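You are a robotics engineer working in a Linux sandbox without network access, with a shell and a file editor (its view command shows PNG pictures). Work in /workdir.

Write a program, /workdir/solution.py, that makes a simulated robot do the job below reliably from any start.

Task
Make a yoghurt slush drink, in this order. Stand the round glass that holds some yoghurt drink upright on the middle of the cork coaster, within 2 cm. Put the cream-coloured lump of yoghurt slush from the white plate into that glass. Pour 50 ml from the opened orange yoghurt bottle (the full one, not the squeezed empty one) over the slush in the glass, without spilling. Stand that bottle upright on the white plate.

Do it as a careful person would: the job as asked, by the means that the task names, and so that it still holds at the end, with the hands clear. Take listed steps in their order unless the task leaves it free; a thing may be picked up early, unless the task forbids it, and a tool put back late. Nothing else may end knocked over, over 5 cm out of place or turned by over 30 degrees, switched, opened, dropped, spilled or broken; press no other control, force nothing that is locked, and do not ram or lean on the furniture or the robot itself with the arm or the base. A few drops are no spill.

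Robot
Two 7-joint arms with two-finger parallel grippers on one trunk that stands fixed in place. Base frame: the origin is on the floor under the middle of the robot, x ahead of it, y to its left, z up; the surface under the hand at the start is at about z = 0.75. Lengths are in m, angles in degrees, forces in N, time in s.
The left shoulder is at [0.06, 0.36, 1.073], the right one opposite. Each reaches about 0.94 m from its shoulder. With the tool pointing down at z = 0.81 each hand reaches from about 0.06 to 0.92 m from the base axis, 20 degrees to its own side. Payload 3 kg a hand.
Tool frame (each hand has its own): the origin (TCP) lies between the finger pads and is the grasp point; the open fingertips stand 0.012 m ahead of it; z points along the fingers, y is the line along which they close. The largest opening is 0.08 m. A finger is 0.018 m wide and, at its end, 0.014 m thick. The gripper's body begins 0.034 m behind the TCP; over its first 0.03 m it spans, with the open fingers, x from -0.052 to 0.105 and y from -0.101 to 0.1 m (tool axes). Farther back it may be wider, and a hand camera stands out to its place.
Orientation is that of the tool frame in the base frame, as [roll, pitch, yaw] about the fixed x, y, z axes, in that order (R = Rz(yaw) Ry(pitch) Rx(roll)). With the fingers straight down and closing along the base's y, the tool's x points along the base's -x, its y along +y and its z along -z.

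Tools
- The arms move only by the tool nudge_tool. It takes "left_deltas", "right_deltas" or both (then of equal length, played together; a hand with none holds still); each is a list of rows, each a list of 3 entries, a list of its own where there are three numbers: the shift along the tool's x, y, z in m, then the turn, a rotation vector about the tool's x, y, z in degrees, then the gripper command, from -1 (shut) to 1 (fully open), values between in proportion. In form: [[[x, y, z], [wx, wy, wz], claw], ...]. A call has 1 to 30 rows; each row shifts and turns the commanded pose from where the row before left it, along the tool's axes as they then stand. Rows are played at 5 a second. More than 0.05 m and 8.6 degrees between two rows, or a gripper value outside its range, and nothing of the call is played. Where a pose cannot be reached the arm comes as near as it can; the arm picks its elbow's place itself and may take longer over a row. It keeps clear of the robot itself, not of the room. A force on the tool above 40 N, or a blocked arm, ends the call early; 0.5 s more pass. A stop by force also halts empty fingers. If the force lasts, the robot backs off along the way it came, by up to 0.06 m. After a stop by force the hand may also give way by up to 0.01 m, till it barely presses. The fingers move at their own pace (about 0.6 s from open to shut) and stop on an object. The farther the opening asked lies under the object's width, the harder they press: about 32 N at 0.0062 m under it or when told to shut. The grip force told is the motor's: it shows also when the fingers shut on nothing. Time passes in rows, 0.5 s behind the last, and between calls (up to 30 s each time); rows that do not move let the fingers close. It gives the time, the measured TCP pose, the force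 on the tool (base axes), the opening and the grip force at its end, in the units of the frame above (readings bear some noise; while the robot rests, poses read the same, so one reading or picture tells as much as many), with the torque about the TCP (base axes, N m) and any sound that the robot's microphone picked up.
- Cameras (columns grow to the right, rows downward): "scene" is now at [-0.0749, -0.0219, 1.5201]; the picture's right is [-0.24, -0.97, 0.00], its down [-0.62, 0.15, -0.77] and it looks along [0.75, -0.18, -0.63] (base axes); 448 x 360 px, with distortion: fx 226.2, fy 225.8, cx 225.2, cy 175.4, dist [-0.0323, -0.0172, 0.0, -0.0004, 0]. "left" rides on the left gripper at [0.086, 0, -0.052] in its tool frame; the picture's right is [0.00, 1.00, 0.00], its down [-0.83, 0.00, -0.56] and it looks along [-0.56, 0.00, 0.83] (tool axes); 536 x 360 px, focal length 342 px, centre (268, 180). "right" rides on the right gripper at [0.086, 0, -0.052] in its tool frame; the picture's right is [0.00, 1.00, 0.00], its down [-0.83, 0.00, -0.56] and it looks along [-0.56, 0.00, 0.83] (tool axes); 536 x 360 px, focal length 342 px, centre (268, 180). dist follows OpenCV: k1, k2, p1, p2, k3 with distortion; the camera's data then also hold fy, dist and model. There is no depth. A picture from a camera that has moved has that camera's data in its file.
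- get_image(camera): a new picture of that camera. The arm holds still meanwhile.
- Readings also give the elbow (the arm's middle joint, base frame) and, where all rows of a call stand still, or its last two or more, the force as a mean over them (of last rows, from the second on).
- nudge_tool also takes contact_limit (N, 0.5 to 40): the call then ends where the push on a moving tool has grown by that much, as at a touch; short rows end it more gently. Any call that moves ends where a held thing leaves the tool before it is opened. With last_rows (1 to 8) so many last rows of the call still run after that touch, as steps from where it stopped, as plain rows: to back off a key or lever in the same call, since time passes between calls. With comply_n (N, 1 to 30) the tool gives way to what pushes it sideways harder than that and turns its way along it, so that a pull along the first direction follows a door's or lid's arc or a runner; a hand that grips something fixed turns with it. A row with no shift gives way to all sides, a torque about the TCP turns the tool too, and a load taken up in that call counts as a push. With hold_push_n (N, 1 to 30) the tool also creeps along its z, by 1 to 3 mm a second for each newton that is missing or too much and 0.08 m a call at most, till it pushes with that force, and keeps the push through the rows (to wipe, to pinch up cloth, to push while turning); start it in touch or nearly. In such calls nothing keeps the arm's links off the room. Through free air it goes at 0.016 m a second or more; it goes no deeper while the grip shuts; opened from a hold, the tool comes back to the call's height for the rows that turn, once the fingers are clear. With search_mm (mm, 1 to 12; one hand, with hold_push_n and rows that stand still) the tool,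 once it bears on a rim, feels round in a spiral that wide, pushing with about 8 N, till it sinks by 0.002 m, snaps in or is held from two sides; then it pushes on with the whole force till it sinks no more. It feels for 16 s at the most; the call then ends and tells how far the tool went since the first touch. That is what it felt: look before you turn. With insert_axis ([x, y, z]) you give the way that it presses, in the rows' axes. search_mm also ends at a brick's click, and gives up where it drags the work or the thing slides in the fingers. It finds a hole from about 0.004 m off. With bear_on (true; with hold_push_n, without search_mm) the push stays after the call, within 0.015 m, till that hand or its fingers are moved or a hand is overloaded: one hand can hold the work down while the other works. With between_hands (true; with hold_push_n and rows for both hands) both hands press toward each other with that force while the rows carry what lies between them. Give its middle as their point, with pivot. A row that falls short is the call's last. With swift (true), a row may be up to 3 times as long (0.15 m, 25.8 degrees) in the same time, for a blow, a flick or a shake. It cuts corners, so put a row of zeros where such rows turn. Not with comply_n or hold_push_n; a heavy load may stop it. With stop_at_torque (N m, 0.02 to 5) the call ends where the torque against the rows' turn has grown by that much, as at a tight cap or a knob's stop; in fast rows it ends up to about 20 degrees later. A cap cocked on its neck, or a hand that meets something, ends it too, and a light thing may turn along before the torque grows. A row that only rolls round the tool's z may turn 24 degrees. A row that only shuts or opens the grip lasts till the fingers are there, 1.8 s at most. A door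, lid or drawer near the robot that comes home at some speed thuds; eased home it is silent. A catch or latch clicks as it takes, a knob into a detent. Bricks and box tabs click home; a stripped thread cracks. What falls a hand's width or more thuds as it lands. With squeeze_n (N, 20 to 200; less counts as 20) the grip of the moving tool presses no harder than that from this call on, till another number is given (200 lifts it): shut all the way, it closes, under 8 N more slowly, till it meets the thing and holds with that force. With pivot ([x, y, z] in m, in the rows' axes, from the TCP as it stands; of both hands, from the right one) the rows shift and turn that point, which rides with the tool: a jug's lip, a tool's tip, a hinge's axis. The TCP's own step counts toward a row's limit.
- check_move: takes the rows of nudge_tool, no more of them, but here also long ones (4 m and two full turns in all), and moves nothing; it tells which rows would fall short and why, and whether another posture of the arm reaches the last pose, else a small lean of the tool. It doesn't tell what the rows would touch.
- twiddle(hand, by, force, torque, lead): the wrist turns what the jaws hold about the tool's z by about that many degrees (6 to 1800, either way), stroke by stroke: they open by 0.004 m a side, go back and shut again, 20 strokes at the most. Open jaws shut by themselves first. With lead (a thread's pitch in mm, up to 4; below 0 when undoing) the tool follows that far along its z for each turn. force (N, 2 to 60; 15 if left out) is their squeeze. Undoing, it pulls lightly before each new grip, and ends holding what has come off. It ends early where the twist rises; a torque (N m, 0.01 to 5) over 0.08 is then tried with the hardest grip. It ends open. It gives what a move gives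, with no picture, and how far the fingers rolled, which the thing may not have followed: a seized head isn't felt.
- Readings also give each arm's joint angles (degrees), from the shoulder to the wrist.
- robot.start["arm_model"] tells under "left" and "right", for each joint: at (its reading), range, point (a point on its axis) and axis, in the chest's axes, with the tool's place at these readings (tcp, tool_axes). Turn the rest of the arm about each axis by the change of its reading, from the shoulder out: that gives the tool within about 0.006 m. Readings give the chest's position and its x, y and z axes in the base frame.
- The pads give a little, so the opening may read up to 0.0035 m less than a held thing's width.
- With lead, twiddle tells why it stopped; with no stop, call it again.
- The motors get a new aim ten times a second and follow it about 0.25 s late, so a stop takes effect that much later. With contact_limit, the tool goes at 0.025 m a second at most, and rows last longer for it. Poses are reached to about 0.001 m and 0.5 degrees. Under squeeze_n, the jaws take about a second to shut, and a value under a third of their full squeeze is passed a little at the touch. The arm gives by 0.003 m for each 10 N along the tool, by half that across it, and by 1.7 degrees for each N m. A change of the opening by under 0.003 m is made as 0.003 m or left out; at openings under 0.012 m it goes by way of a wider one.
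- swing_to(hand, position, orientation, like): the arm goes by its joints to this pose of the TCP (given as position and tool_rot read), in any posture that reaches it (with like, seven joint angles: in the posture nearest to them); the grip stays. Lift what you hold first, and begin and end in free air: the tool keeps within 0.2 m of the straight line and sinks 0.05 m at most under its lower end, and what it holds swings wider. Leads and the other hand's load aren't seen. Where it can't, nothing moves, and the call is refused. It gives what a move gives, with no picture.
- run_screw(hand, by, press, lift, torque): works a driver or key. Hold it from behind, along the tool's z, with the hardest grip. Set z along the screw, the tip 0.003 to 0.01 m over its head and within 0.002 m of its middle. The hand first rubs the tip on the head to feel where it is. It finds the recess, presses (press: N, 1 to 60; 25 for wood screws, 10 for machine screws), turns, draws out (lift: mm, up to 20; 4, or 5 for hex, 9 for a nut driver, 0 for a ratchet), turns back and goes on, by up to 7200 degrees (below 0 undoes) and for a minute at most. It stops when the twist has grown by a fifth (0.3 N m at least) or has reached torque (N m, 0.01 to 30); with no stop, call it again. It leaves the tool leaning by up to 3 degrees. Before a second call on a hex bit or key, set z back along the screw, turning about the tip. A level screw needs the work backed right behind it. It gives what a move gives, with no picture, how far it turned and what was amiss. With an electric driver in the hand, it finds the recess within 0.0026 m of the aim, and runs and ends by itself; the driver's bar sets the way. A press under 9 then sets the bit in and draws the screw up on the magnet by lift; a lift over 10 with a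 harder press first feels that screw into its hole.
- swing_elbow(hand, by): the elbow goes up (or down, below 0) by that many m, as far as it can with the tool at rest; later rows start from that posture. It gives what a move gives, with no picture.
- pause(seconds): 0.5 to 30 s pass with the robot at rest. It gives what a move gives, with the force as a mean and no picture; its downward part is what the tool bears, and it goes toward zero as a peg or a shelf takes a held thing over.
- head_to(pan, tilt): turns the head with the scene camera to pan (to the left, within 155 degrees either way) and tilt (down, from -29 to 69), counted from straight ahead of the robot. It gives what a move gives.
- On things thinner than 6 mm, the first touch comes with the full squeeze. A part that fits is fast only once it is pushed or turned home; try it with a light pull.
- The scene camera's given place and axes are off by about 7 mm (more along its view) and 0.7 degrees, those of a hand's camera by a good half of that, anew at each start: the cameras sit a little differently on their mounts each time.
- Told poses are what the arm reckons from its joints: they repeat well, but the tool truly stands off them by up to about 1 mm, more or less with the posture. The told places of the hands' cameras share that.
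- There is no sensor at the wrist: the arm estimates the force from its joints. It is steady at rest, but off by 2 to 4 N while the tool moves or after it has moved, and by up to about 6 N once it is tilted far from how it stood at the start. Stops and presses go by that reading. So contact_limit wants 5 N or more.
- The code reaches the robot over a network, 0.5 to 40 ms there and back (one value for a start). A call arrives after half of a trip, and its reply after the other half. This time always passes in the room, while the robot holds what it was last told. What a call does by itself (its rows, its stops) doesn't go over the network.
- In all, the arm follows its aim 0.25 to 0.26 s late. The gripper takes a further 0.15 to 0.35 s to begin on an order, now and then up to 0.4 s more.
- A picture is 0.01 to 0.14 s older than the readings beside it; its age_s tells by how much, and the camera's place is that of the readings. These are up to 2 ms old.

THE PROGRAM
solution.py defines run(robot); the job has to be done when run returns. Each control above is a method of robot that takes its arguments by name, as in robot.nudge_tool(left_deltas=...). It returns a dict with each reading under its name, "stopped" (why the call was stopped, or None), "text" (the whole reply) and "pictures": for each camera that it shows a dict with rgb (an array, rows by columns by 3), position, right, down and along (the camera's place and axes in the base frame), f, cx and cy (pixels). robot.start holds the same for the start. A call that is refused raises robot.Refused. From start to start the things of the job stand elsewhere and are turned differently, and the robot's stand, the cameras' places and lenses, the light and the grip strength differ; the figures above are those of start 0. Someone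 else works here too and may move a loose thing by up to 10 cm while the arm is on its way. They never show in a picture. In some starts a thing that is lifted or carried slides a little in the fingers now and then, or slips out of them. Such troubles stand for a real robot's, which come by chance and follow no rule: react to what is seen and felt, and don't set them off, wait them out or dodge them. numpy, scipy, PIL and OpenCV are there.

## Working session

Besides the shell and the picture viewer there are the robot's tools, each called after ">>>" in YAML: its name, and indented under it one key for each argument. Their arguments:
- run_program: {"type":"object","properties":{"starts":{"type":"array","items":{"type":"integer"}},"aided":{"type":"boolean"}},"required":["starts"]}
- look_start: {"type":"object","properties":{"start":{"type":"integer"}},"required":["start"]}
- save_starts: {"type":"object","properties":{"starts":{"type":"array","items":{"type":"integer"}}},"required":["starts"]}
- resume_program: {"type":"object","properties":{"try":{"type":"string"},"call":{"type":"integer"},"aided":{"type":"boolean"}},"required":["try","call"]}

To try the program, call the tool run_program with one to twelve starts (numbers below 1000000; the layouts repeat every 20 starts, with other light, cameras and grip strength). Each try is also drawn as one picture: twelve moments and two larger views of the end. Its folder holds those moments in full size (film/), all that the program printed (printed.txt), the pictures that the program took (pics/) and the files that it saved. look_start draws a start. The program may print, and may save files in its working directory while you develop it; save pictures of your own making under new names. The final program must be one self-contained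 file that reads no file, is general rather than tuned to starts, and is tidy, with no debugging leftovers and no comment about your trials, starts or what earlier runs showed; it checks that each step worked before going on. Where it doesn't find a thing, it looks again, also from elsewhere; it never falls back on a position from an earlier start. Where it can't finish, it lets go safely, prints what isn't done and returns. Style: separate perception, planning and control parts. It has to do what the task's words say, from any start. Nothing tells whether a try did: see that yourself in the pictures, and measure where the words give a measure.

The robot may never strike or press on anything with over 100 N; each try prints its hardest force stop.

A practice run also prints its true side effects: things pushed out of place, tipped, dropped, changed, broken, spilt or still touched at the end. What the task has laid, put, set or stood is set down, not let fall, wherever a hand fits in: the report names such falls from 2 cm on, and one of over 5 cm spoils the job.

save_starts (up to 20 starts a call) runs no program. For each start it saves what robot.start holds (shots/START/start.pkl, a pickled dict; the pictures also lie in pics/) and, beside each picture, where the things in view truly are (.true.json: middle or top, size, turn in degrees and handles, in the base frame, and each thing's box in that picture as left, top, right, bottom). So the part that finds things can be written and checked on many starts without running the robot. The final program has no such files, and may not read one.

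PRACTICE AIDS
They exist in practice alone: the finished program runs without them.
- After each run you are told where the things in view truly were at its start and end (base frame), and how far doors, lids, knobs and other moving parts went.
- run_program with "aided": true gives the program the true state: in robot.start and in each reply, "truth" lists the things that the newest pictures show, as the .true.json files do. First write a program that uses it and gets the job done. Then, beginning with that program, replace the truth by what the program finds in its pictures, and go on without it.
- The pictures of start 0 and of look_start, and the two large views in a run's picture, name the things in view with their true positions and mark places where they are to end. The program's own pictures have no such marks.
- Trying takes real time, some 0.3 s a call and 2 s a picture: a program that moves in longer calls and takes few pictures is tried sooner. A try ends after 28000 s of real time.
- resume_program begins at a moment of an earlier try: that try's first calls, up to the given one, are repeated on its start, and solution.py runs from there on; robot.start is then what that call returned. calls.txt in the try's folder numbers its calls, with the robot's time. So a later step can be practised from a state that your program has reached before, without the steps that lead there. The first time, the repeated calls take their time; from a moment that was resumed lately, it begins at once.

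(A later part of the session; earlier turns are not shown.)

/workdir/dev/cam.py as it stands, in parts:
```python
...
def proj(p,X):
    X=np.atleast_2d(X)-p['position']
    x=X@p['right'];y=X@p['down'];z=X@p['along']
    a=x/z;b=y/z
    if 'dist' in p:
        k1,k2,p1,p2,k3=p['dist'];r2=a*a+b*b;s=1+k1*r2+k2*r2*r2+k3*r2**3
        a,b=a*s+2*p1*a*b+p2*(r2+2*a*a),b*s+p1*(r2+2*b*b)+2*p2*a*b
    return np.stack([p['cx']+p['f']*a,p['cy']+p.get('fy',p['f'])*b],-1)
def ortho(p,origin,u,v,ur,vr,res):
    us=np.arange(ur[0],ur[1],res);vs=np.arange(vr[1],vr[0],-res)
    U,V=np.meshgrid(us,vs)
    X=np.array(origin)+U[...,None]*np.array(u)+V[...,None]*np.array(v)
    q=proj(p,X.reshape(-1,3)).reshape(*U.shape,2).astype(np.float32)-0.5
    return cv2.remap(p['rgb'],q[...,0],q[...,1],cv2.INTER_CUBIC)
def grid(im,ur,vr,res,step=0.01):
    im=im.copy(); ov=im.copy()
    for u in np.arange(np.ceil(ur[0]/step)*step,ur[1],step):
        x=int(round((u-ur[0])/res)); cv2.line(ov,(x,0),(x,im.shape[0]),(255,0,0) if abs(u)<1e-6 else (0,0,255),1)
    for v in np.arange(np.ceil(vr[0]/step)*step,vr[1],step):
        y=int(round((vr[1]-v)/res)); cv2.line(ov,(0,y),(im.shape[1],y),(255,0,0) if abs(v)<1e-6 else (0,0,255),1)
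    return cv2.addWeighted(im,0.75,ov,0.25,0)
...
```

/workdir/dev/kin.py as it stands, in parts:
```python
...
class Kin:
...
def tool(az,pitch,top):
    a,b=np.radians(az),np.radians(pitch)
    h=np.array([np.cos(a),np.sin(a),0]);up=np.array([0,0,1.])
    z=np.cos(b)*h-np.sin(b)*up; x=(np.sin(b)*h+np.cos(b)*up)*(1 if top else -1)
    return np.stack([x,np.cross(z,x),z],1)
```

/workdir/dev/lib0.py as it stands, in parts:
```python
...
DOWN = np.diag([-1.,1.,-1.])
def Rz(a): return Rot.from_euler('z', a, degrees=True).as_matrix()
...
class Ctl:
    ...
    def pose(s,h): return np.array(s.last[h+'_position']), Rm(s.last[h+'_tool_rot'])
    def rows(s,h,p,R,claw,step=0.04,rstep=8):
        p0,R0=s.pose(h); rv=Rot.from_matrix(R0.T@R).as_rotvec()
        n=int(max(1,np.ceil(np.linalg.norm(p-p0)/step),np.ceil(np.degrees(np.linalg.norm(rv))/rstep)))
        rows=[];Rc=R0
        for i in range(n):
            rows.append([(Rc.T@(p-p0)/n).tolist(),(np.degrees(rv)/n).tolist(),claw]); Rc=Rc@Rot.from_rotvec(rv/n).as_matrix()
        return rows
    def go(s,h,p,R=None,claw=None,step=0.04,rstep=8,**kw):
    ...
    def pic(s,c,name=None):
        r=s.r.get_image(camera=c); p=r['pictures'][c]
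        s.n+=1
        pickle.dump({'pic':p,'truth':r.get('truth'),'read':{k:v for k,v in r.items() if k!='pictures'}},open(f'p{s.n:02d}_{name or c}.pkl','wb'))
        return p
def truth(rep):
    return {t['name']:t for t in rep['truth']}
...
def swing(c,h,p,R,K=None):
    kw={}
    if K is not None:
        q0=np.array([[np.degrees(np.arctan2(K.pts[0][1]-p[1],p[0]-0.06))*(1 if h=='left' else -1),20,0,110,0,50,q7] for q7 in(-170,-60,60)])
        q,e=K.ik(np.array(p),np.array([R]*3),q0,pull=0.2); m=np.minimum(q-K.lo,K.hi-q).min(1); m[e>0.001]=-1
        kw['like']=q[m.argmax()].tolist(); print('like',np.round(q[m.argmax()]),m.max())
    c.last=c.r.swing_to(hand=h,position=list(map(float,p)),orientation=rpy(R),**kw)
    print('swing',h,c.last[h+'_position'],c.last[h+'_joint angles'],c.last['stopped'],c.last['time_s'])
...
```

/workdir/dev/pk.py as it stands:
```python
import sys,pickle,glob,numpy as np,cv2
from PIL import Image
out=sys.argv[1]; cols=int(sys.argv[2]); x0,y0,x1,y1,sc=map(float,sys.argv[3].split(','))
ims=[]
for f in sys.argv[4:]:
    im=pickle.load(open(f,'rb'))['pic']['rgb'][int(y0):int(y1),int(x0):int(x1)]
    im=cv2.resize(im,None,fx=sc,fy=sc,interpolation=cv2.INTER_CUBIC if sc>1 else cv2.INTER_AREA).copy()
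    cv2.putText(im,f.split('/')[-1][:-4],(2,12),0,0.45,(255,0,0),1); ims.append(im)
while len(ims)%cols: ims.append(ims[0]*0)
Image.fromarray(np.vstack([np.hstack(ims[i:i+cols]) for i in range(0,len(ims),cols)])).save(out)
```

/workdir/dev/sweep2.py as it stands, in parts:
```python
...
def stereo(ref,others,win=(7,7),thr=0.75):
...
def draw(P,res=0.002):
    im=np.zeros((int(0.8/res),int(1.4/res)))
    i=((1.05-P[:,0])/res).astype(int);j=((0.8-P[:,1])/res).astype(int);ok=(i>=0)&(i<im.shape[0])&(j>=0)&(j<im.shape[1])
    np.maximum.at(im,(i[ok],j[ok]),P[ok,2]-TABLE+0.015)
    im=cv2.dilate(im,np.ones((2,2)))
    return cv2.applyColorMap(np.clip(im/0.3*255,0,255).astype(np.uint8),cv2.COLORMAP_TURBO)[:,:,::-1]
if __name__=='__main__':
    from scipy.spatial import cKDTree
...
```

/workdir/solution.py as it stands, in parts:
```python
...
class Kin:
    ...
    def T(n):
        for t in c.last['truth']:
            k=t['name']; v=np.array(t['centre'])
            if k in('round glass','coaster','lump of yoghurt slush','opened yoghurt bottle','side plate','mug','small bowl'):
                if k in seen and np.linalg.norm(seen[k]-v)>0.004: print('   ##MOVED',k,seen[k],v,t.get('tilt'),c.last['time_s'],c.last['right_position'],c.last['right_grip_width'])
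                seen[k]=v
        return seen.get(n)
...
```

View /workdir/pics/a.png

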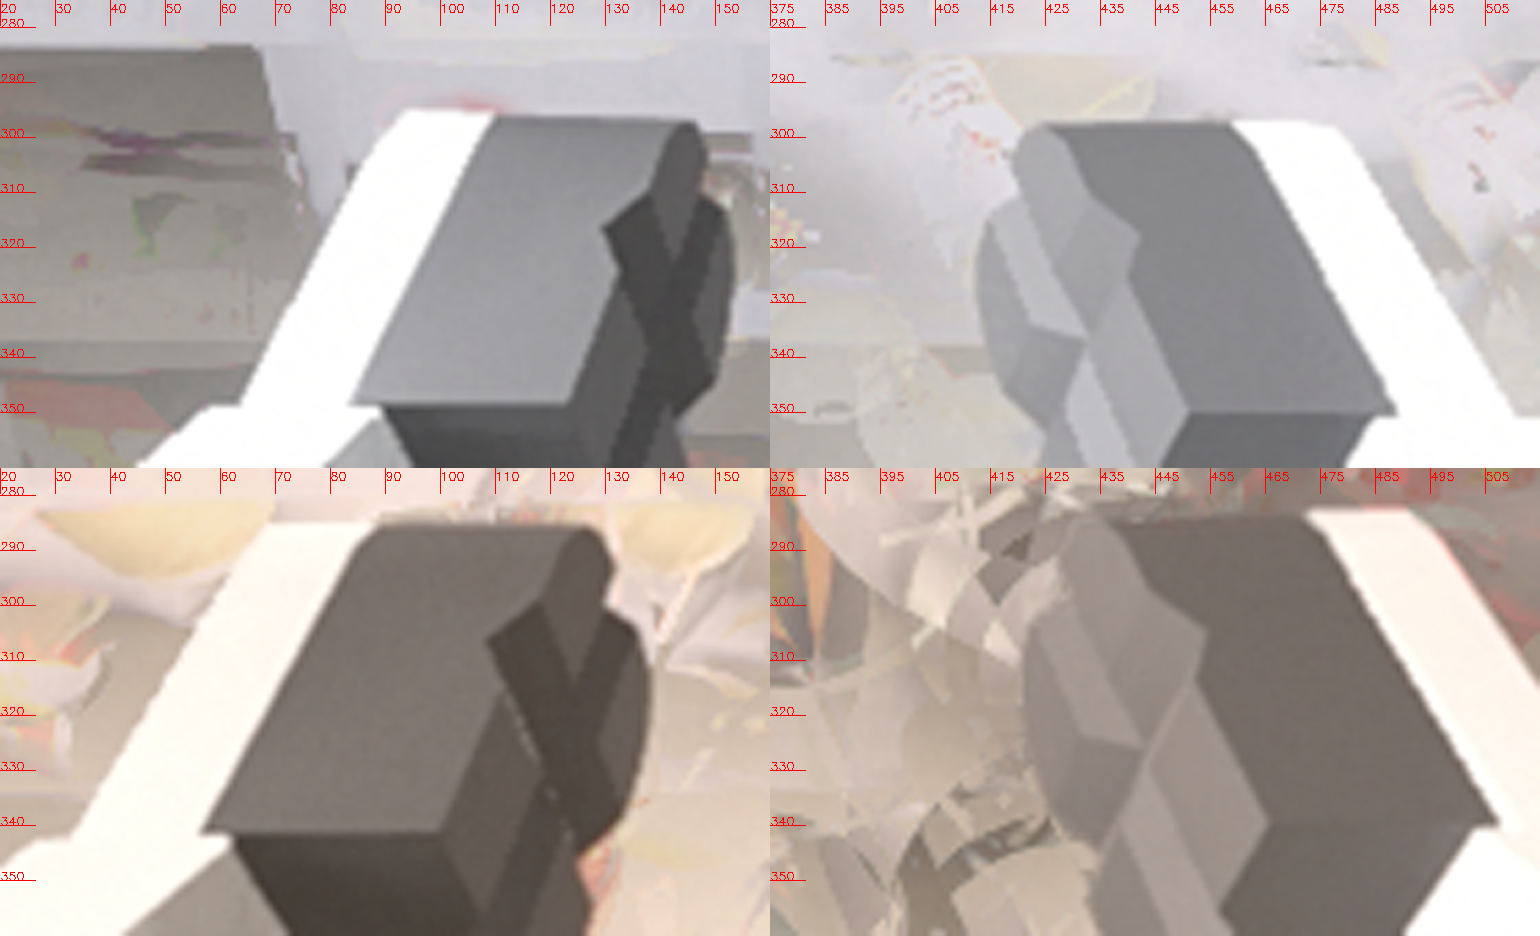

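```bash
cd /workdir; cat >> dev/lib0.py <<'E'
import builtins
_log=open('log.txt','w')
def print(*a,**k): builtins.print(*a,file=_log,flush=True)
def both(c,pl,Rl,pr,Rr):
    n=max(len(c.rows('left',np.array(pl),Rl,1)),len(c.rows('right',np.array(pr),Rr,1)))
    out={}
    for h,p,R in(('left',pl,Rl),('right',pr,Rr)):
        p0,R0=c.pose(h); rv=Rot.from_matrix(R0.T@R).as_rotvec(); rows=[];Rc=R0
        for i in range(n):
            rows.append([(Rc.T@(np.array(p)-p0)/n).tolist(),(np.degrees(rv)/n).tolist(),1]); Rc=Rc@Rot.from_rotvec(rv/n).as_matrix()
        out[h+'_deltas']=rows
    c.last=c.r.nudge_tool(**out); print('both',c.last['left_position'],c.last['right_position'],c.last['left_joint angles'],c.last['right_joint angles'],c.last['stopped'])
E
cat dev/lib0.py dev/kin.py > solution.py; cat >> solution.py <<'E'
def run(robot):
    c=Ctl(robot); pickle.dump(robot.start,open('start.pkl','wb'))
    KL=Kin(robot.start,'left'); KR=Kin(robot.start,'right')
    co=np.array(truth(robot.start)['coaster']['centre'])
    for x,pitch,yl,yr in((0.42,108,0.48,-0.12),(0.66,98,0.46,-0.16),(0.66,98,0.20,None)):
        R=tool(0,pitch,0)
        for dx,dy in((0,0),(0,-0.06),(-0.06,-0.06)):
            both(c,[x+dx,yl+dy,1.2],R,[x+dx,(yr or -0.36)+dy,1.2],R)
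            c.pic('left','svL')
            if yr: c.pic('right','svR')
    both(c,[0.4,0.5,1.2],DOWN,[0.4,-0.45,1.2],DOWN)
    for h,K,park in(('left',KL,[0.4,0.5,1.2]),('right',KR,[0.4,-0.45,1.2])):
        for az,pitch,off in((0,120,(0,0)),(0,80,(0.08,0.05)),(70,95,(-0.1,0.0)),(-70,95,(0.1,-0.06)),(150,110,(0,0.04)),(-140,100,(-0.08,-0.04)),(20,100,(0.12,-0.03))):
            R=tool(az,pitch,0); cam=co-0.33*(R@[-0.56,0,0.83])+R@[0,off[0],0]+off[1]*(R@[-0.83,0,-0.56]); p=cam-R@[0.086,0,-0.052]
            p[2]=max(p[2],1.0)
            try: swing(c,h,p,R,K)
            except robot.Refused as e: print(e); continue
            robot.pause(seconds=0.5); c.pic(h,'cal'+h[0].upper())
        swing(c,h,park,DOWN,K)
    both(c,[0.5,0.12,1.1],Rz(0)@DOWN,[0.4,-0.45,1.2],DOWN)
    swing(c,'right',[0.5,-0.2,1.2],tool(90,56,0),KR); c.pic('right','hand')
    c.go('left',[0.5,0.12,1.1],Rz(90)@DOWN); c.pic('right','hand')
E
```

```text
(no output)
```

>>> run_program:
  starts: [0,7,13,22]
  aided: true

```text
start 0: the program ran to its end; ended at 100 s after 74 calls; force stops 0; side effects: none; picture: runs/007_start0/film.png
truly, at the start (base frame, m): round glass middle [0.852, -0.159, 0.796], turned -90.0 degrees; coaster middle [0.58, 0.002, 0.753], turned 48.0 degrees; lump of yoghurt slush middle [0.49, -0.23, 0.777], turned -90.0 degrees; opened yoghurt bottle middle [0.754, 0.256, 0.799], turned -10.0 degrees; side plate middle [0.49, -0.23, 0.76], turned -90.0 degrees; green ice cream ball middle [0.631, -0.388, 0.779], turned -50.0 degrees; blue ice cream ball middle [0.613, -0.42, 0.779], turned -10.0 degrees; green ice cream ball middle [0.668, -0.388, 0.779], turned -90.0 degrees; blue ice cream ball middle [0.63, -0.408, 0.767], turned 110.0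 degrees; green ice cream ball middle [0.65, -0.395, 0.767], turned 70.0 degrees; small bowl middle [0.65, -0.42, 0.773], turned -90.0 degrees; green ice cream ball middle [0.628, -0.433, 0.767], turned 150.0 degrees; green ice cream ball middle [0.65, -0.42, 0.767], turned -90.0 degrees; blue ice cream ball middle [0.687, -0.421, 0.779], turned -130.0 degrees; mug middle [0.57, 0.245, 0.797], turned 110.0 degrees; green ice cream ball middle [0.671, -0.408, 0.767], turned 30.0 degrees
truly, at the end (base frame, m): round glass middle [0.852, -0.159, 0.796], turned -90.0 degrees; coaster middle [0.58, 0.002, 0.753], turned 48.0 degrees; lump of yoghurt slush middle [0.49, -0.23, 0.777], turned -90.0 degrees; opened yoghurt bottle middle [0.754, 0.256, 0.799], turned -10.0 degrees; side plate middle [0.49, -0.23, 0.76], turned -90.0 degrees; mug middle [0.57, 0.245, 0.797], turned 110.0 degrees; tall glass middle [0.59, 0.35, 0.825], turned -90.0 degrees; paper straw middle [0.572, 0.431, 0.858], turned -84.0 degrees; paper straw middle [0.585, 0.435, 0.858], turned -50.0 degrees; paper straw middle [0.592, 0.441, 0.858], turned -37.0 degrees; paper straw middle [0.597, 0.449, 0.858], turned -26.0 degrees; lid middle [0.735, 0.45, 0.981], turned -78.0 degrees; paper straw middle [0.6, 0.457, 0.858], turned -14.0 degrees; crumpled foil lid middle [0.751, 0.082, 0.753], turned -38.0 degrees; paper straw middle [0.545, 0.48, 0.858], turned 145.0 degrees; paper straw middle [0.598, 0.471, 0.858], turned 15.0 degrees
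truly, parts that move: syrup pump slides from 0 (shut) to 13 (open) mm: -0 at the start, -0 to -0 on the way, -0 at the end

start 7: the program ran to its end; ended at 89 s after 72 calls; force stops 0; side effects: none; picture: runs/007_start7/film.png
truly, at the start (base frame, m): round glass middle [0.802, -0.009, 0.796], turned -90.0 degrees; coaster middle [0.556, 0.094, 0.753], turned -130.0 degrees; lump of yoghurt slush middle [0.44, -0.08, 0.777], turned -90.0 degrees; opened yoghurt bottle middle [0.744, 0.119, 0.799], turned -90.0 degrees; side plate middle [0.44, -0.08, 0.76], turned -90.0 degrees; green ice cream ball middle [0.581, -0.238, 0.779], turned -50.0 degrees; blue ice cream ball middle [0.563, -0.27, 0.779], turned -10.0 degrees; green ice cream ball middle [0.618, -0.238, 0.779], turned -90.0 degrees; green ice cream ball middle [0.618, -0.302, 0.779], turned -170.0 degrees; blue ice cream ball middle [0.637, -0.271, 0.779], turned -130.0 degrees; blue ice cream ball middle [0.58, -0.258, 0.767], turned 110.0 degrees; small bowl middle [0.6, -0.27, 0.773], turned -90.0 degrees; green ice cream ball middle [0.578, -0.283, 0.767], turned 150.0 degrees; green ice cream ball middle [0.6, -0.245, 0.767], turned 70.0 degrees; green ice cream ball middle [0.6, -0.27, 0.767], turned -90.0 degrees; green ice cream ball middle [0.599, -0.295, 0.767], turned -50.0 degrees
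truly, at the end (base frame, m): round glass middle [0.802, -0.009, 0.796], turned -90.0 degrees; coaster middle [0.556, 0.094, 0.753], turned -130.0 degrees; lump of yoghurt slush middle [0.44, -0.08, 0.777], turned -90.0 degrees; opened yoghurt bottle middle [0.744, 0.119, 0.799], turned -90.0 degrees; side plate middle [0.44, -0.08, 0.76], turned -90.0 degrees; mug middle [0.52, 0.395, 0.797], turned 110.0 degrees; foil lid of the white yoghurt bottle middle [0.829, 0.11, 0.846]; crumpled foil lid middle [0.701, 0.232, 0.753], turned -38.0 degrees; green ice cream ball middle [0.618, -0.238, 0.779], turned -90.0 degrees; white yoghurt bottle middle [0.826, 0.109, 0.799], turned 110.0 degrees; foil lid of the dark blue yoghurt bottle middle [0.859, 0.052, 0.846]; small bowl middle [0.6, -0.27, 0.773], turned -90.0 degrees; blue ice cream ball middle [0.637, -0.271, 0.779], turned -130.0 degrees; green ice cream ball middle [0.618, -0.302, 0.779], turned -170.0 degrees
truly, parts that move: syrup pump slides from 0 (shut) to 13 (open) mm: -0 at the start, -0 to -0 on the way, -0 at the end

start 13: the program ran to its end; ended at 98 s after 74 calls; force stops 0; side effects: none; picture: runs/007_start13/film.png
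truly, at the start (base frame, m): round glass middle [0.802, -0.109, 0.796], turned -90.0 degrees; coaster middle [0.557, 0.023, 0.753], turned 174.0 degrees; lump of yoghurt slush middle [0.44, -0.18, 0.777], turned -90.0 degrees; opened yoghurt bottle middle [0.695, 0.401, 0.799], turned -83.0 degrees; side plate middle [0.44, -0.18, 0.76], turned -90.0 degrees; syrup pump middle [0.868, 0.245, 0.959], slid to -0.0 (shut 0.0, open 0.013); lid middle [0.685, 0.5, 0.981], turned -78.0 degrees; green ice cream ball middle [0.581, -0.338, 0.779], turned -50.0 degrees; green ice cream ball middle [0.618, -0.338, 0.779], turned -90.0 degrees; blue ice cream ball middle [0.563, -0.37, 0.779], turned -10.0 degrees; blue ice cream ball middle [0.637, -0.371, 0.779], turned -130.0 degrees; frother lid middle [0.86, 0.41, 0.898], turned -90.0 degrees; green ice cream ball middle [0.6, -0.345, 0.767], turned 70.0 degrees; small bowl middle [0.6, -0.37, 0.773], turned -90.0 degrees; green ice cream ball middle [0.618, -0.402, 0.779], turned -170.0 degrees; blue ice cream ball middle [0.58, -0.358, 0.767], turned 110.0 degrees
truly, at the end (base frame, m): round glass middle [0.802, -0.109, 0.796], turned -90.0 degrees; coaster middle [0.557, 0.023, 0.753], turned 174.0 degrees; lump of yoghurt slush middle [0.44, -0.18, 0.777], turned -90.0 degrees; opened yoghurt bottle middle [0.695, 0.401, 0.799], turned -83.0 degrees; side plate middle [0.44, -0.18, 0.76], turned -90.0 degrees; mug middle [0.52, 0.295, 0.797], turned 110.0 degrees; crumpled foil lid middle [0.701, 0.132, 0.753], turned -38.0 degrees; tall glass middle [0.54, 0.4, 0.825], turned -90.0 degrees; syrup pump middle [0.868, 0.245, 0.959], slid to -0.0 (shut 0.0, open 0.013); foil lid of the white yoghurt bottle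 middle [0.829, 0.01, 0.846]; paper straw middle [0.522, 0.481, 0.858], turned -84.0 degrees; lid middle [0.685, 0.5, 0.981], turned -78.0 degrees; paper straw middle [0.535, 0.485, 0.858], turned -50.0 degrees; paper straw middle [0.542, 0.491, 0.858], turned -37.0 degrees
truly, parts that move: syrup pump slides from 0 (shut) to 13 (open) mm: -0 at the start, -0 to -0 on the way, -0 at the end; blender drive turns from 0 (shut) to 180 (open) degrees: -0 at the start, -0 to -0 on the way, -0 at the end

start 22: the program ran to its end; ended at 89 s after 72 calls; force stops 0; side effects: none; picture: runs/007_start22/film.png
truly, at the start (base frame, m): round glass middle [0.802, -0.159, 0.796], turned -90.0 degrees; coaster middle [0.565, 0.09, 0.753], turned -61.0 degrees; lump of yoghurt slush middle [0.44, -0.23, 0.777], turned -90.0 degrees; opened yoghurt bottle middle [0.706, -0.084, 0.799], turned 86.0 degrees; side plate middle [0.44, -0.23, 0.76], turned -90.0 degrees; syrup pump middle [0.868, 0.195, 0.959], slid to -0.0 (shut 0.0, open 0.013); lid middle [0.685, 0.45, 0.981], turned -78.0 degrees; mug middle [0.52, 0.245, 0.797], turned 110.0 degrees; tall glass middle [0.54, 0.35, 0.825], turned -90.0 degrees; crumpled foil lid middle [0.701, 0.082, 0.753], turned -38.0 degrees; frother lid middle [0.86, 0.36, 0.898], turned -90.0 degrees; milk carton middle [0.685, 0.45, 0.866], turned -78.0 degrees; blue ice cream ball middle [0.563, -0.42, 0.779], turned -10.0 degrees; paper straw middle [0.55, 0.457, 0.858], turned -14.0 degrees; green ice cream ball middle [0.581, -0.388, 0.779], turned -50.0 degrees; foil lid of the white yoghurt bottle middle [0.829, -0.04, 0.846]
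truly, at the end (base frame, m): round glass middle [0.802, -0.159, 0.796], turned -90.0 degrees; coaster middle [0.565, 0.09, 0.753], turned -61.0 degrees; lump of yoghurt slush middle [0.44, -0.23, 0.777], turned -90.0 degrees; opened yoghurt bottle middle [0.706, -0.084, 0.799], turned 86.0 degrees; side plate middle [0.44, -0.23, 0.76], turned -90.0 degrees; mug middle [0.52, 0.245, 0.797], turned 110.0 degrees; tall glass middle [0.54, 0.35, 0.825], turned -90.0 degrees; paper straw middle [0.523, 0.431, 0.858], turned -84.0 degrees; lid middle [0.685, 0.45, 0.981], turned -78.0 degrees; paper straw middle [0.535, 0.435, 0.858], turned -50.0 degrees; syrup pump middle [0.868, 0.195, 0.959], slid to -0.0 (shut 0.0, open 0.013); crumpled foil lid middle [0.701, 0.082, 0.753], turned -38.0 degrees; paper straw middle [0.542, 0.441, 0.858], turned -37.0 degrees; paper straw middle [0.547, 0.448, 0.858], turned -26.0 degrees; paper straw middle [0.55, 0.457, 0.858], turned -14.0 degrees; paper straw middle [0.548, 0.471, 0.858], turned 15.0 degrees
truly, parts that move: syrup pump slides from 0 (shut) to 13 (open) mm: -0 at the start, -0 to -0 on the way, -0 at the end; blender speed dial turns from 0 (shut) to 120 (open) degrees: 0 at the start, 0 to 0 on the way, 0 at the end; blender drive turns from 0 (shut) to 180 (open) degrees: -0 at the start, -0 to -0 on the way, -0 at the end
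```

```bash
cd /workdir; cat > dev/s3.py <<'E'
import sys;sys.path.insert(0,'/workdir/dev')
from sweep2 import *
from scipy.spatial import cKDTree
out=[]
for d in sys.argv[1:]:
    P=[];t=time.time()
    for side in 'LR':
        pics=[pickle.load(open(f,'rb'))['pic'] for f in sorted(glob.glob(f'runs/{d}/p*_sv{side}.pkl'))]
        for k in range(0,len(pics),3):
            Q=stereo(pics[k+1],[pics[k],pics[k+2]],thr=0.72)
            n=cKDTree(Q).query_ball_point(Q,0.008,return_length=True)
            P.append(Q[n>=12])
    print(time.time()-t)
    out.append(draw(np.vstack(P)))
Image.fromarray(np.vstack([np.hstack(out[i:i+2]) for i in range(0,len(out),2)])).save('pics/a.png')
E
python3 dev/s3.py 007_start0 007_start7 007_start13 007_start22; grep -h -v "^both\|^like\|^swing" runs/007_*/log.txt | cut -c1-150; python3 dev/pk.py pics/b.png 2 0,0,536,360,1 runs/007_start0/p*hand.pkl
```

```text
1.8175573348999023
1.7784340381622314
1.7374427318572998
1.692277193069458
go left [0.5  0.12 1.1 ] err [ 0.6 -1.2 -0.4] 0.42 F [-0.1, 3.0, -0.1] T [-0.28, 0.08, 0.03] w 0.0802 t 99.7 [-5.1, -10.8, 32.0, 124.6, 6.6, 64.5, 113
go left [0.5  0.12 1.1 ] err [-0.1  0.   0.4] 0.44 F [0.7, -0.1, -1.1] T [0.0, 0.22, -0.19] w 0.0801 t 97.9 [-4.9, -10.7, 31.9, 124.4, 6.0, 65.1, 114.
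it found no way there; nothing moved
go left [0.5  0.12 1.1 ] err [-0.4  0.3  0.4] 0.32 F [0.6, -0.5, -1.7] T [-0.11, 0.14, 0.11] w 0.08 t 89.4 [-5.2, -11.1, 31.9, 124.8, 6.8, 64.5, 113.4
it found no way there; nothing moved
go left [0.5  0.12 1.1 ] err [ 0.3 -1.3 -0.2] 0.22 F [-1.1, 1.3, -0.8] T [-0.1, 0.12, -0.08] w 0.0802 t 89.4 [-5.0, -10.6, 32.1, 124.4, 6.0, 64.9, 114
```

View /workdir/pics/a.png

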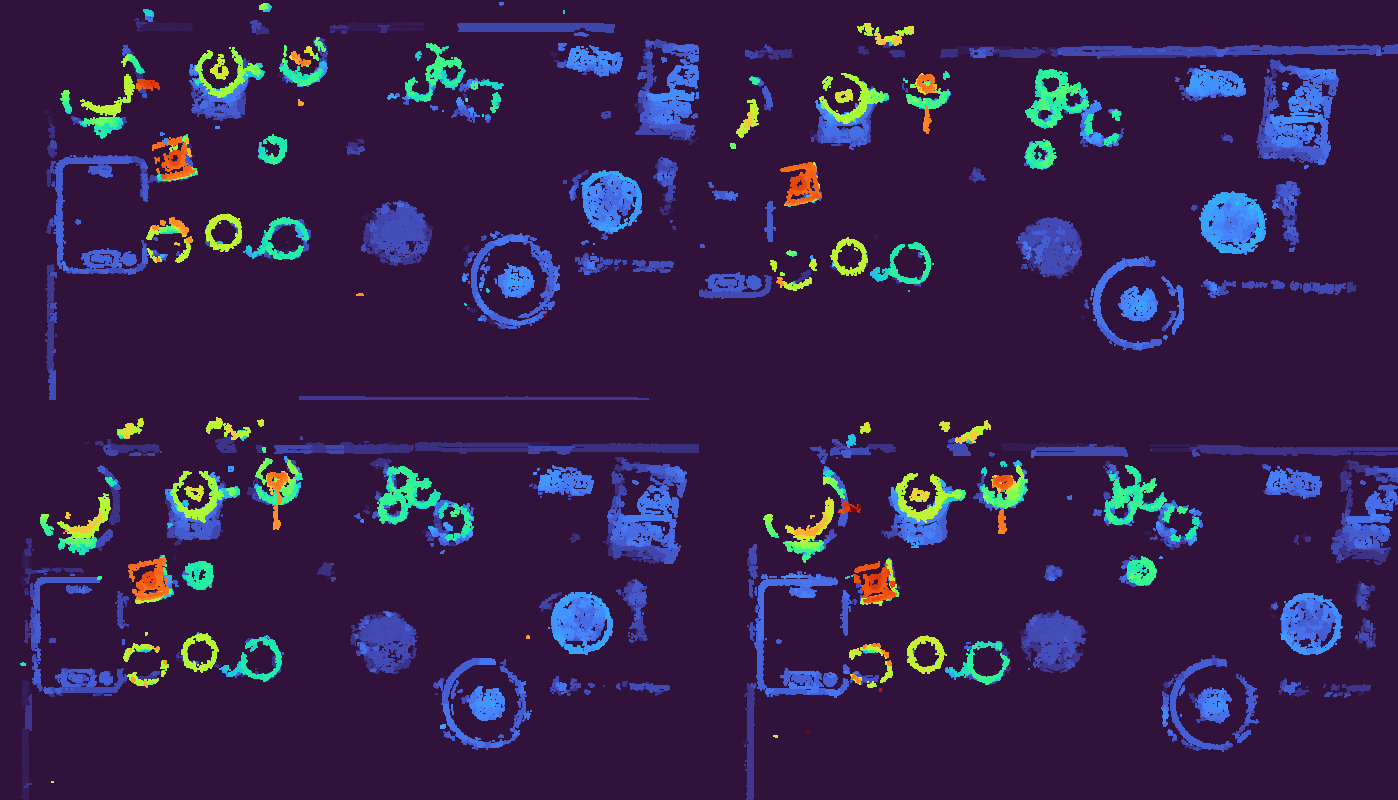

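View /workdir/pics/b.png

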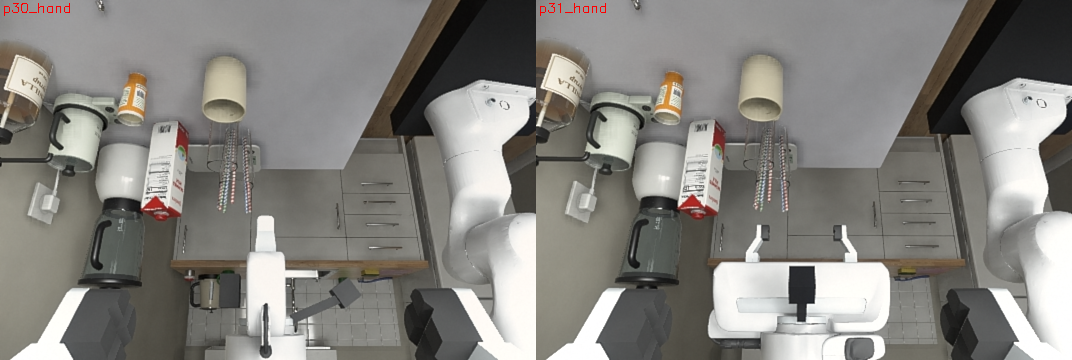

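```bash
cd /workdir; cat > dev/ba.py <<'E'
import sys;sys.path.insert(0,'/workdir/dev')
from cam import *
import glob
from scipy.optimize import least_squares
from scipy.spatial.transform import Rotation as Rot
from scipy.ndimage import map_coordinates
from PIL import Image
np.set_printoptions(precision=2,suppress=True,linewidth=200)
def corr(p,x):
    A=np.array([p['right'],p['down'],p['along']]).T; q=dict(p)
    q['position']=p['position']+A@x[:3]; B=A@Rot.from_rotvec(x[3:6]).as_matrix(); q['right'],q['down'],q['along']=B.T
    return q
def yellow(p):
    im=cv2.GaussianBlur(p['rgb'].astype(np.float32),(0,0),0.7)+4
    return (im[...,0]-im[...,2])/im.sum(2)
def outline(p,c,prof,n=90):
    a=np.linspace(0,2*np.pi,n,endpoint=False)
    X=np.vstack([np.c_[r*np.cos(a),r*np.sin(a),np.full(n,z)] for r,z in prof])
    u=proj(p,X+c); k=cv2.convexHull(u.astype(np.float32),returnPoints=False)[:,0]
    u=u[k]; t=np.roll(u,-1,0)-np.roll(u,1,0); N=np.c_[t[:,1],-t[:,0]]; N/=np.linalg.norm(N,axis=1)[:,None]
    if ((u-u.mean(0))*N).sum()<0: N=-N
    return X[k],u,N
def edges(F,u,N,R):
    s=np.arange(-R,R+.01,0.25); P=u[:,None]+s[None,:,None]*N[:,None]
    v=map_coordinates(F,[P[...,1]-.5,P[...,0]-.5],order=3,mode='nearest',prefilter=False)
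    g=v[:,:-4]-v[:,4:]; k=g.argmax(1); ok=(u[:,0]>R)&(u[:,0]<536-R)&(u[:,1]>R)&(u[:,1]<270)
    return u+N*s[2:-2][k][:,None],ok
def calib(d,side):
    D=[pickle.load(open(f,'rb')) for f in sorted(glob.glob(f'runs/{d}/p*_cal{side}.pkl'))]; pics=[x['pic'] for x in D]
    co=[t for t in D[0]['truth'] if t['name']=='coaster'][0]['centre']
    x=np.r_[np.zeros(6),co[0],co[1],0.75,0]; prof=[(0.05,0.0),(0.05,0.006)]
    Fs=[yellow(p) for p in pics]
    for R in (12,5,3):
        obs=[]
        for p,F in zip(pics,Fs):
            X,u,N=outline(corr(p,x),x[6:9],prof); e,ok=edges(F,u,N,R); obs.append((p,X[ok],e[ok],N[ok]))
        def res(x): return np.concatenate([((proj(corr(p,x),X+x[6:9])-e)*N).sum(1)+x[9] for p,X,e,N in obs]+[[(x[8]-0.75)*3000]])
        s=least_squares(res,x,loss='soft_l1',f_scale=0.5,x_scale=[1e-3]*9+[1]); x=s.x
    print(d,side,'t mm',x[:3]*1e3,'rot',np.degrees(x[3:6]),'coaster err',(x[6:9]-[co[0],co[1],0.75])*1e3,'bias %.2f rms %.2f'%(x[9],s.fun.std()))
    return x,D
if __name__=='__main__':
    out={}
    for d in ['007_start0','007_start7','007_start13','007_start22']:
        for side in 'LR': out[d,side]=calib(d,side)[0]
    pickle.dump(out,open('dev/cal.pkl','wb'))
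    ims=[]
    for f in sorted(glob.glob('runs/007_start0/p*hand.pkl')):
        p=corr(pickle.load(open(f,'rb'))['pic'],out['007_start0','R'])
        ims.append(grid(ortho(p,[0.5,0.12,1.1],[-1,0,0],[0,0,1],(-0.13,0.13),(-0.03,0.14),0.0004),(-0.13,0.13),(-0.03,0.14),0.0004))
    Image.fromarray(np.hstack(ims)).save('pics/a.png')
E
python3 dev/ba.py
```

```text
007_start0 L t mm [ 1.65 -7.47  0.27] rot [-1.46 -0.36 -0.06] coaster err [-1.1   1.74 -0.34] bias -0.70 rms 0.36
007_start0 R t mm [-2.   -3.92  1.87] rot [-0.52  0.47 -0.08] coaster err [0.23 1.28 0.31] bias -0.63 rms 0.38
007_start7 L t mm [ 1.26 -2.52  0.45] rot [-0.77 -0.37 -0.  ] coaster err [-0.36 -0.57  0.11] bias -0.61 rms 0.39
007_start7 R t mm [ 0.51 -5.16  2.52] rot [-0.51 -0.2   0.18] coaster err [0.48 0.52 0.46] bias -0.67 rms 0.41
007_start13 L t mm [-1.63 -6.93 -8.47] rot [-0.38  0.04 -0.02] coaster err [-0.68  0.32  0.01] bias -0.63 rms 0.37
007_start13 R t mm [-3.74 -7.56 -1.33] rot [-0.54 -0.22 -0.24] coaster err [0.41 0.39 0.52] bias -0.68 rms 0.38
007_start22 L t mm [ 1.88 -5.7   2.94] rot [-0.56  0.   -0.19] coaster err [1.46 0.66 0.13] bias -0.65 rms 0.44
007_start22 R t mm [-1.06 -4.57 -3.36] rot [-1.05  0.2   0.01] coaster err [ 2.11  0.73 -1.1 ] bias -0.40 rms 0.42
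```

View /workdir/pics/a.png

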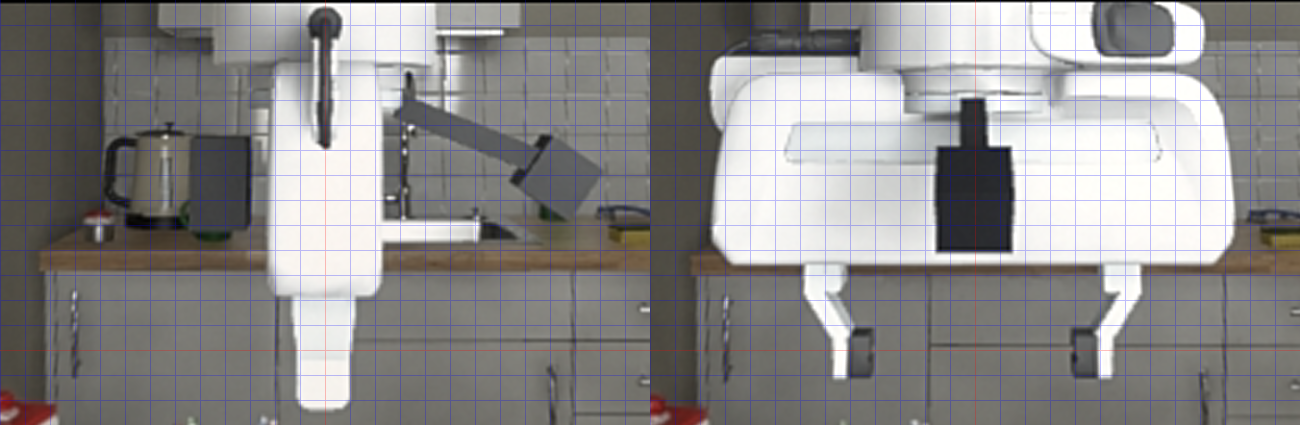

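```bash
cd /workdir; cat > dev/ba2.py <<'E'
import sys;sys.path.insert(0,'/workdir/dev')
from ba import *
import itertools
def rays(p,u):
    d=p['along']+np.outer((u[:,0]-p['cx'])/p['f'],p['right'])+np.outer((u[:,1]-p['cy'])/p['f'],p['down'])
    return d/np.linalg.norm(d,axis=1)[:,None]
def rect(p):
    res=0.0008; c=p['position']+p['along']*(0.76-p['position'][2])/p['along'][2]
    im=ortho(p,c,[1,0,0],[0,1,0],(-0.3,0.3),(-0.3,0.3),res)
    g=cv2.cvtColor(im,cv2.COLOR_RGB2GRAY)
    k,d=cv2.SIFT_create(contrastThreshold=0.015,enable_precise_upscale=True).detectAndCompute(g,None)
    k=np.array([q.pt for q in k]); X=c+np.c_[-0.3+k[:,0]*res,0.3-k[:,1]*res,0*k[:,0]]
    u=proj(p,X); ok=(u[:,0]>8)&(u[:,0]<528)&(u[:,1]>8)&(u[:,1]<272)
    return u[ok],d[ok],X[ok]
def gap(p,q,u,v):
    a=rays(p,u);b=rays(q,v);n=np.cross(a,b);s=np.linalg.norm(n,axis=1);n/=s[:,None]
    B=q['position']-p['position']; t=(np.cross(B,b)*n).sum(1)/s
    return n@B,p['position']+a*t[:,None]
out={}
for d in ['007_start0','007_start7','007_start13','007_start22']:
  for side in 'LR':
    D=[pickle.load(open(f,'rb')) for f in sorted(glob.glob(f'runs/{d}/p*_cal{side}.pkl')+glob.glob(f'runs/{d}/p*_sv{side}.pkl'))]; pics=[x['pic'] for x in D]
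    co=np.array([t for t in D[-1]['truth'] if t['name']=='coaster'][0]['centre'])
    F=[rect(p) for p in pics]; M=[]
    for i,j in itertools.combinations(range(len(pics)),2):
        if np.linalg.norm(pics[i]['position']-pics[j]['position'])<0.04: continue
        m=[a for a,b in cv2.BFMatcher().knnMatch(F[i][1],F[j][1],k=2) if a.distance<0.7*b.distance]
        if not m: continue
        u=F[i][0][[a.queryIdx for a in m]];v=F[j][0][[a.trainIdx for a in m]]
        g,X=gap(pics[i],pics[j],u,v); ok=(abs(g)<0.018)&(X[:,2]>0.72)&(X[:,2]<0.95)
        if ok.sum()>5: M.append((i,j,u[ok][:60],v[ok][:60],(np.linalg.norm(X[ok,:2]-co[:2],axis=1)<0.038)[:60]))
    def res(x):
        P=[corr(p,x) for p in pics]; r=[]
        for i,j,u,v,c in M:
            g,X=gap(P[i],P[j],u,v); r+=[g*1e3,(X[c,2]-0.756)*300]
        return np.concatenate(r)
    s=least_squares(res,np.zeros(6),loss='soft_l1',f_scale=0.4,x_scale=1e-3); s=least_squares(res,s.x,loss='cauchy',f_scale=0.4,x_scale=1e-3); x=s.x
    print(d,side,len(s.fun),'t',x[:3]*1e3,'rot',np.degrees(x[3:]),'mad %.2f'%np.median(abs(s.fun))); out[d,side]=x
pickle.dump(out,open('dev/cal.pkl','wb'))
E
time python3 dev/ba2.py
```

```text
007_start0 L 4948 t [ 1.61 -2.07 -0.06] rot [-0.57 -0.34  0.03] mad 0.23
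007_start0 R 6643 t [-1.12  0.26  2.28] rot [ 0.2   0.33 -0.13] mad 0.15
007_start7 L 4382 t [-0.72 -0.12  0.32] rot [-0.37 -0.05  0.05] mad 0.16
007_start7 R 2739 t [0.01 1.34 2.94] rot [ 0.63 -0.12  0.23] mad 0.16
007_start13 L 4466 t [-2.68 -3.3  -8.56] rot [ 0.22  0.2  -0.02] mad 0.14
007_start13 R 6425 t [-4.58 -3.35 -1.38] rot [ 0.19 -0.09 -0.26] mad 0.14
007_start22 L 5694 t [ 1.67 -2.28  3.02] rot [ 0.03  0.05 -0.26] mad 0.13
007_start22 R 3973 t [-1.81  3.34 -3.64] rot [ 0.2   0.34 -0.16] mad 0.26
real	0m28.076s
user	0m48.115s
sys	0m4.101s
```

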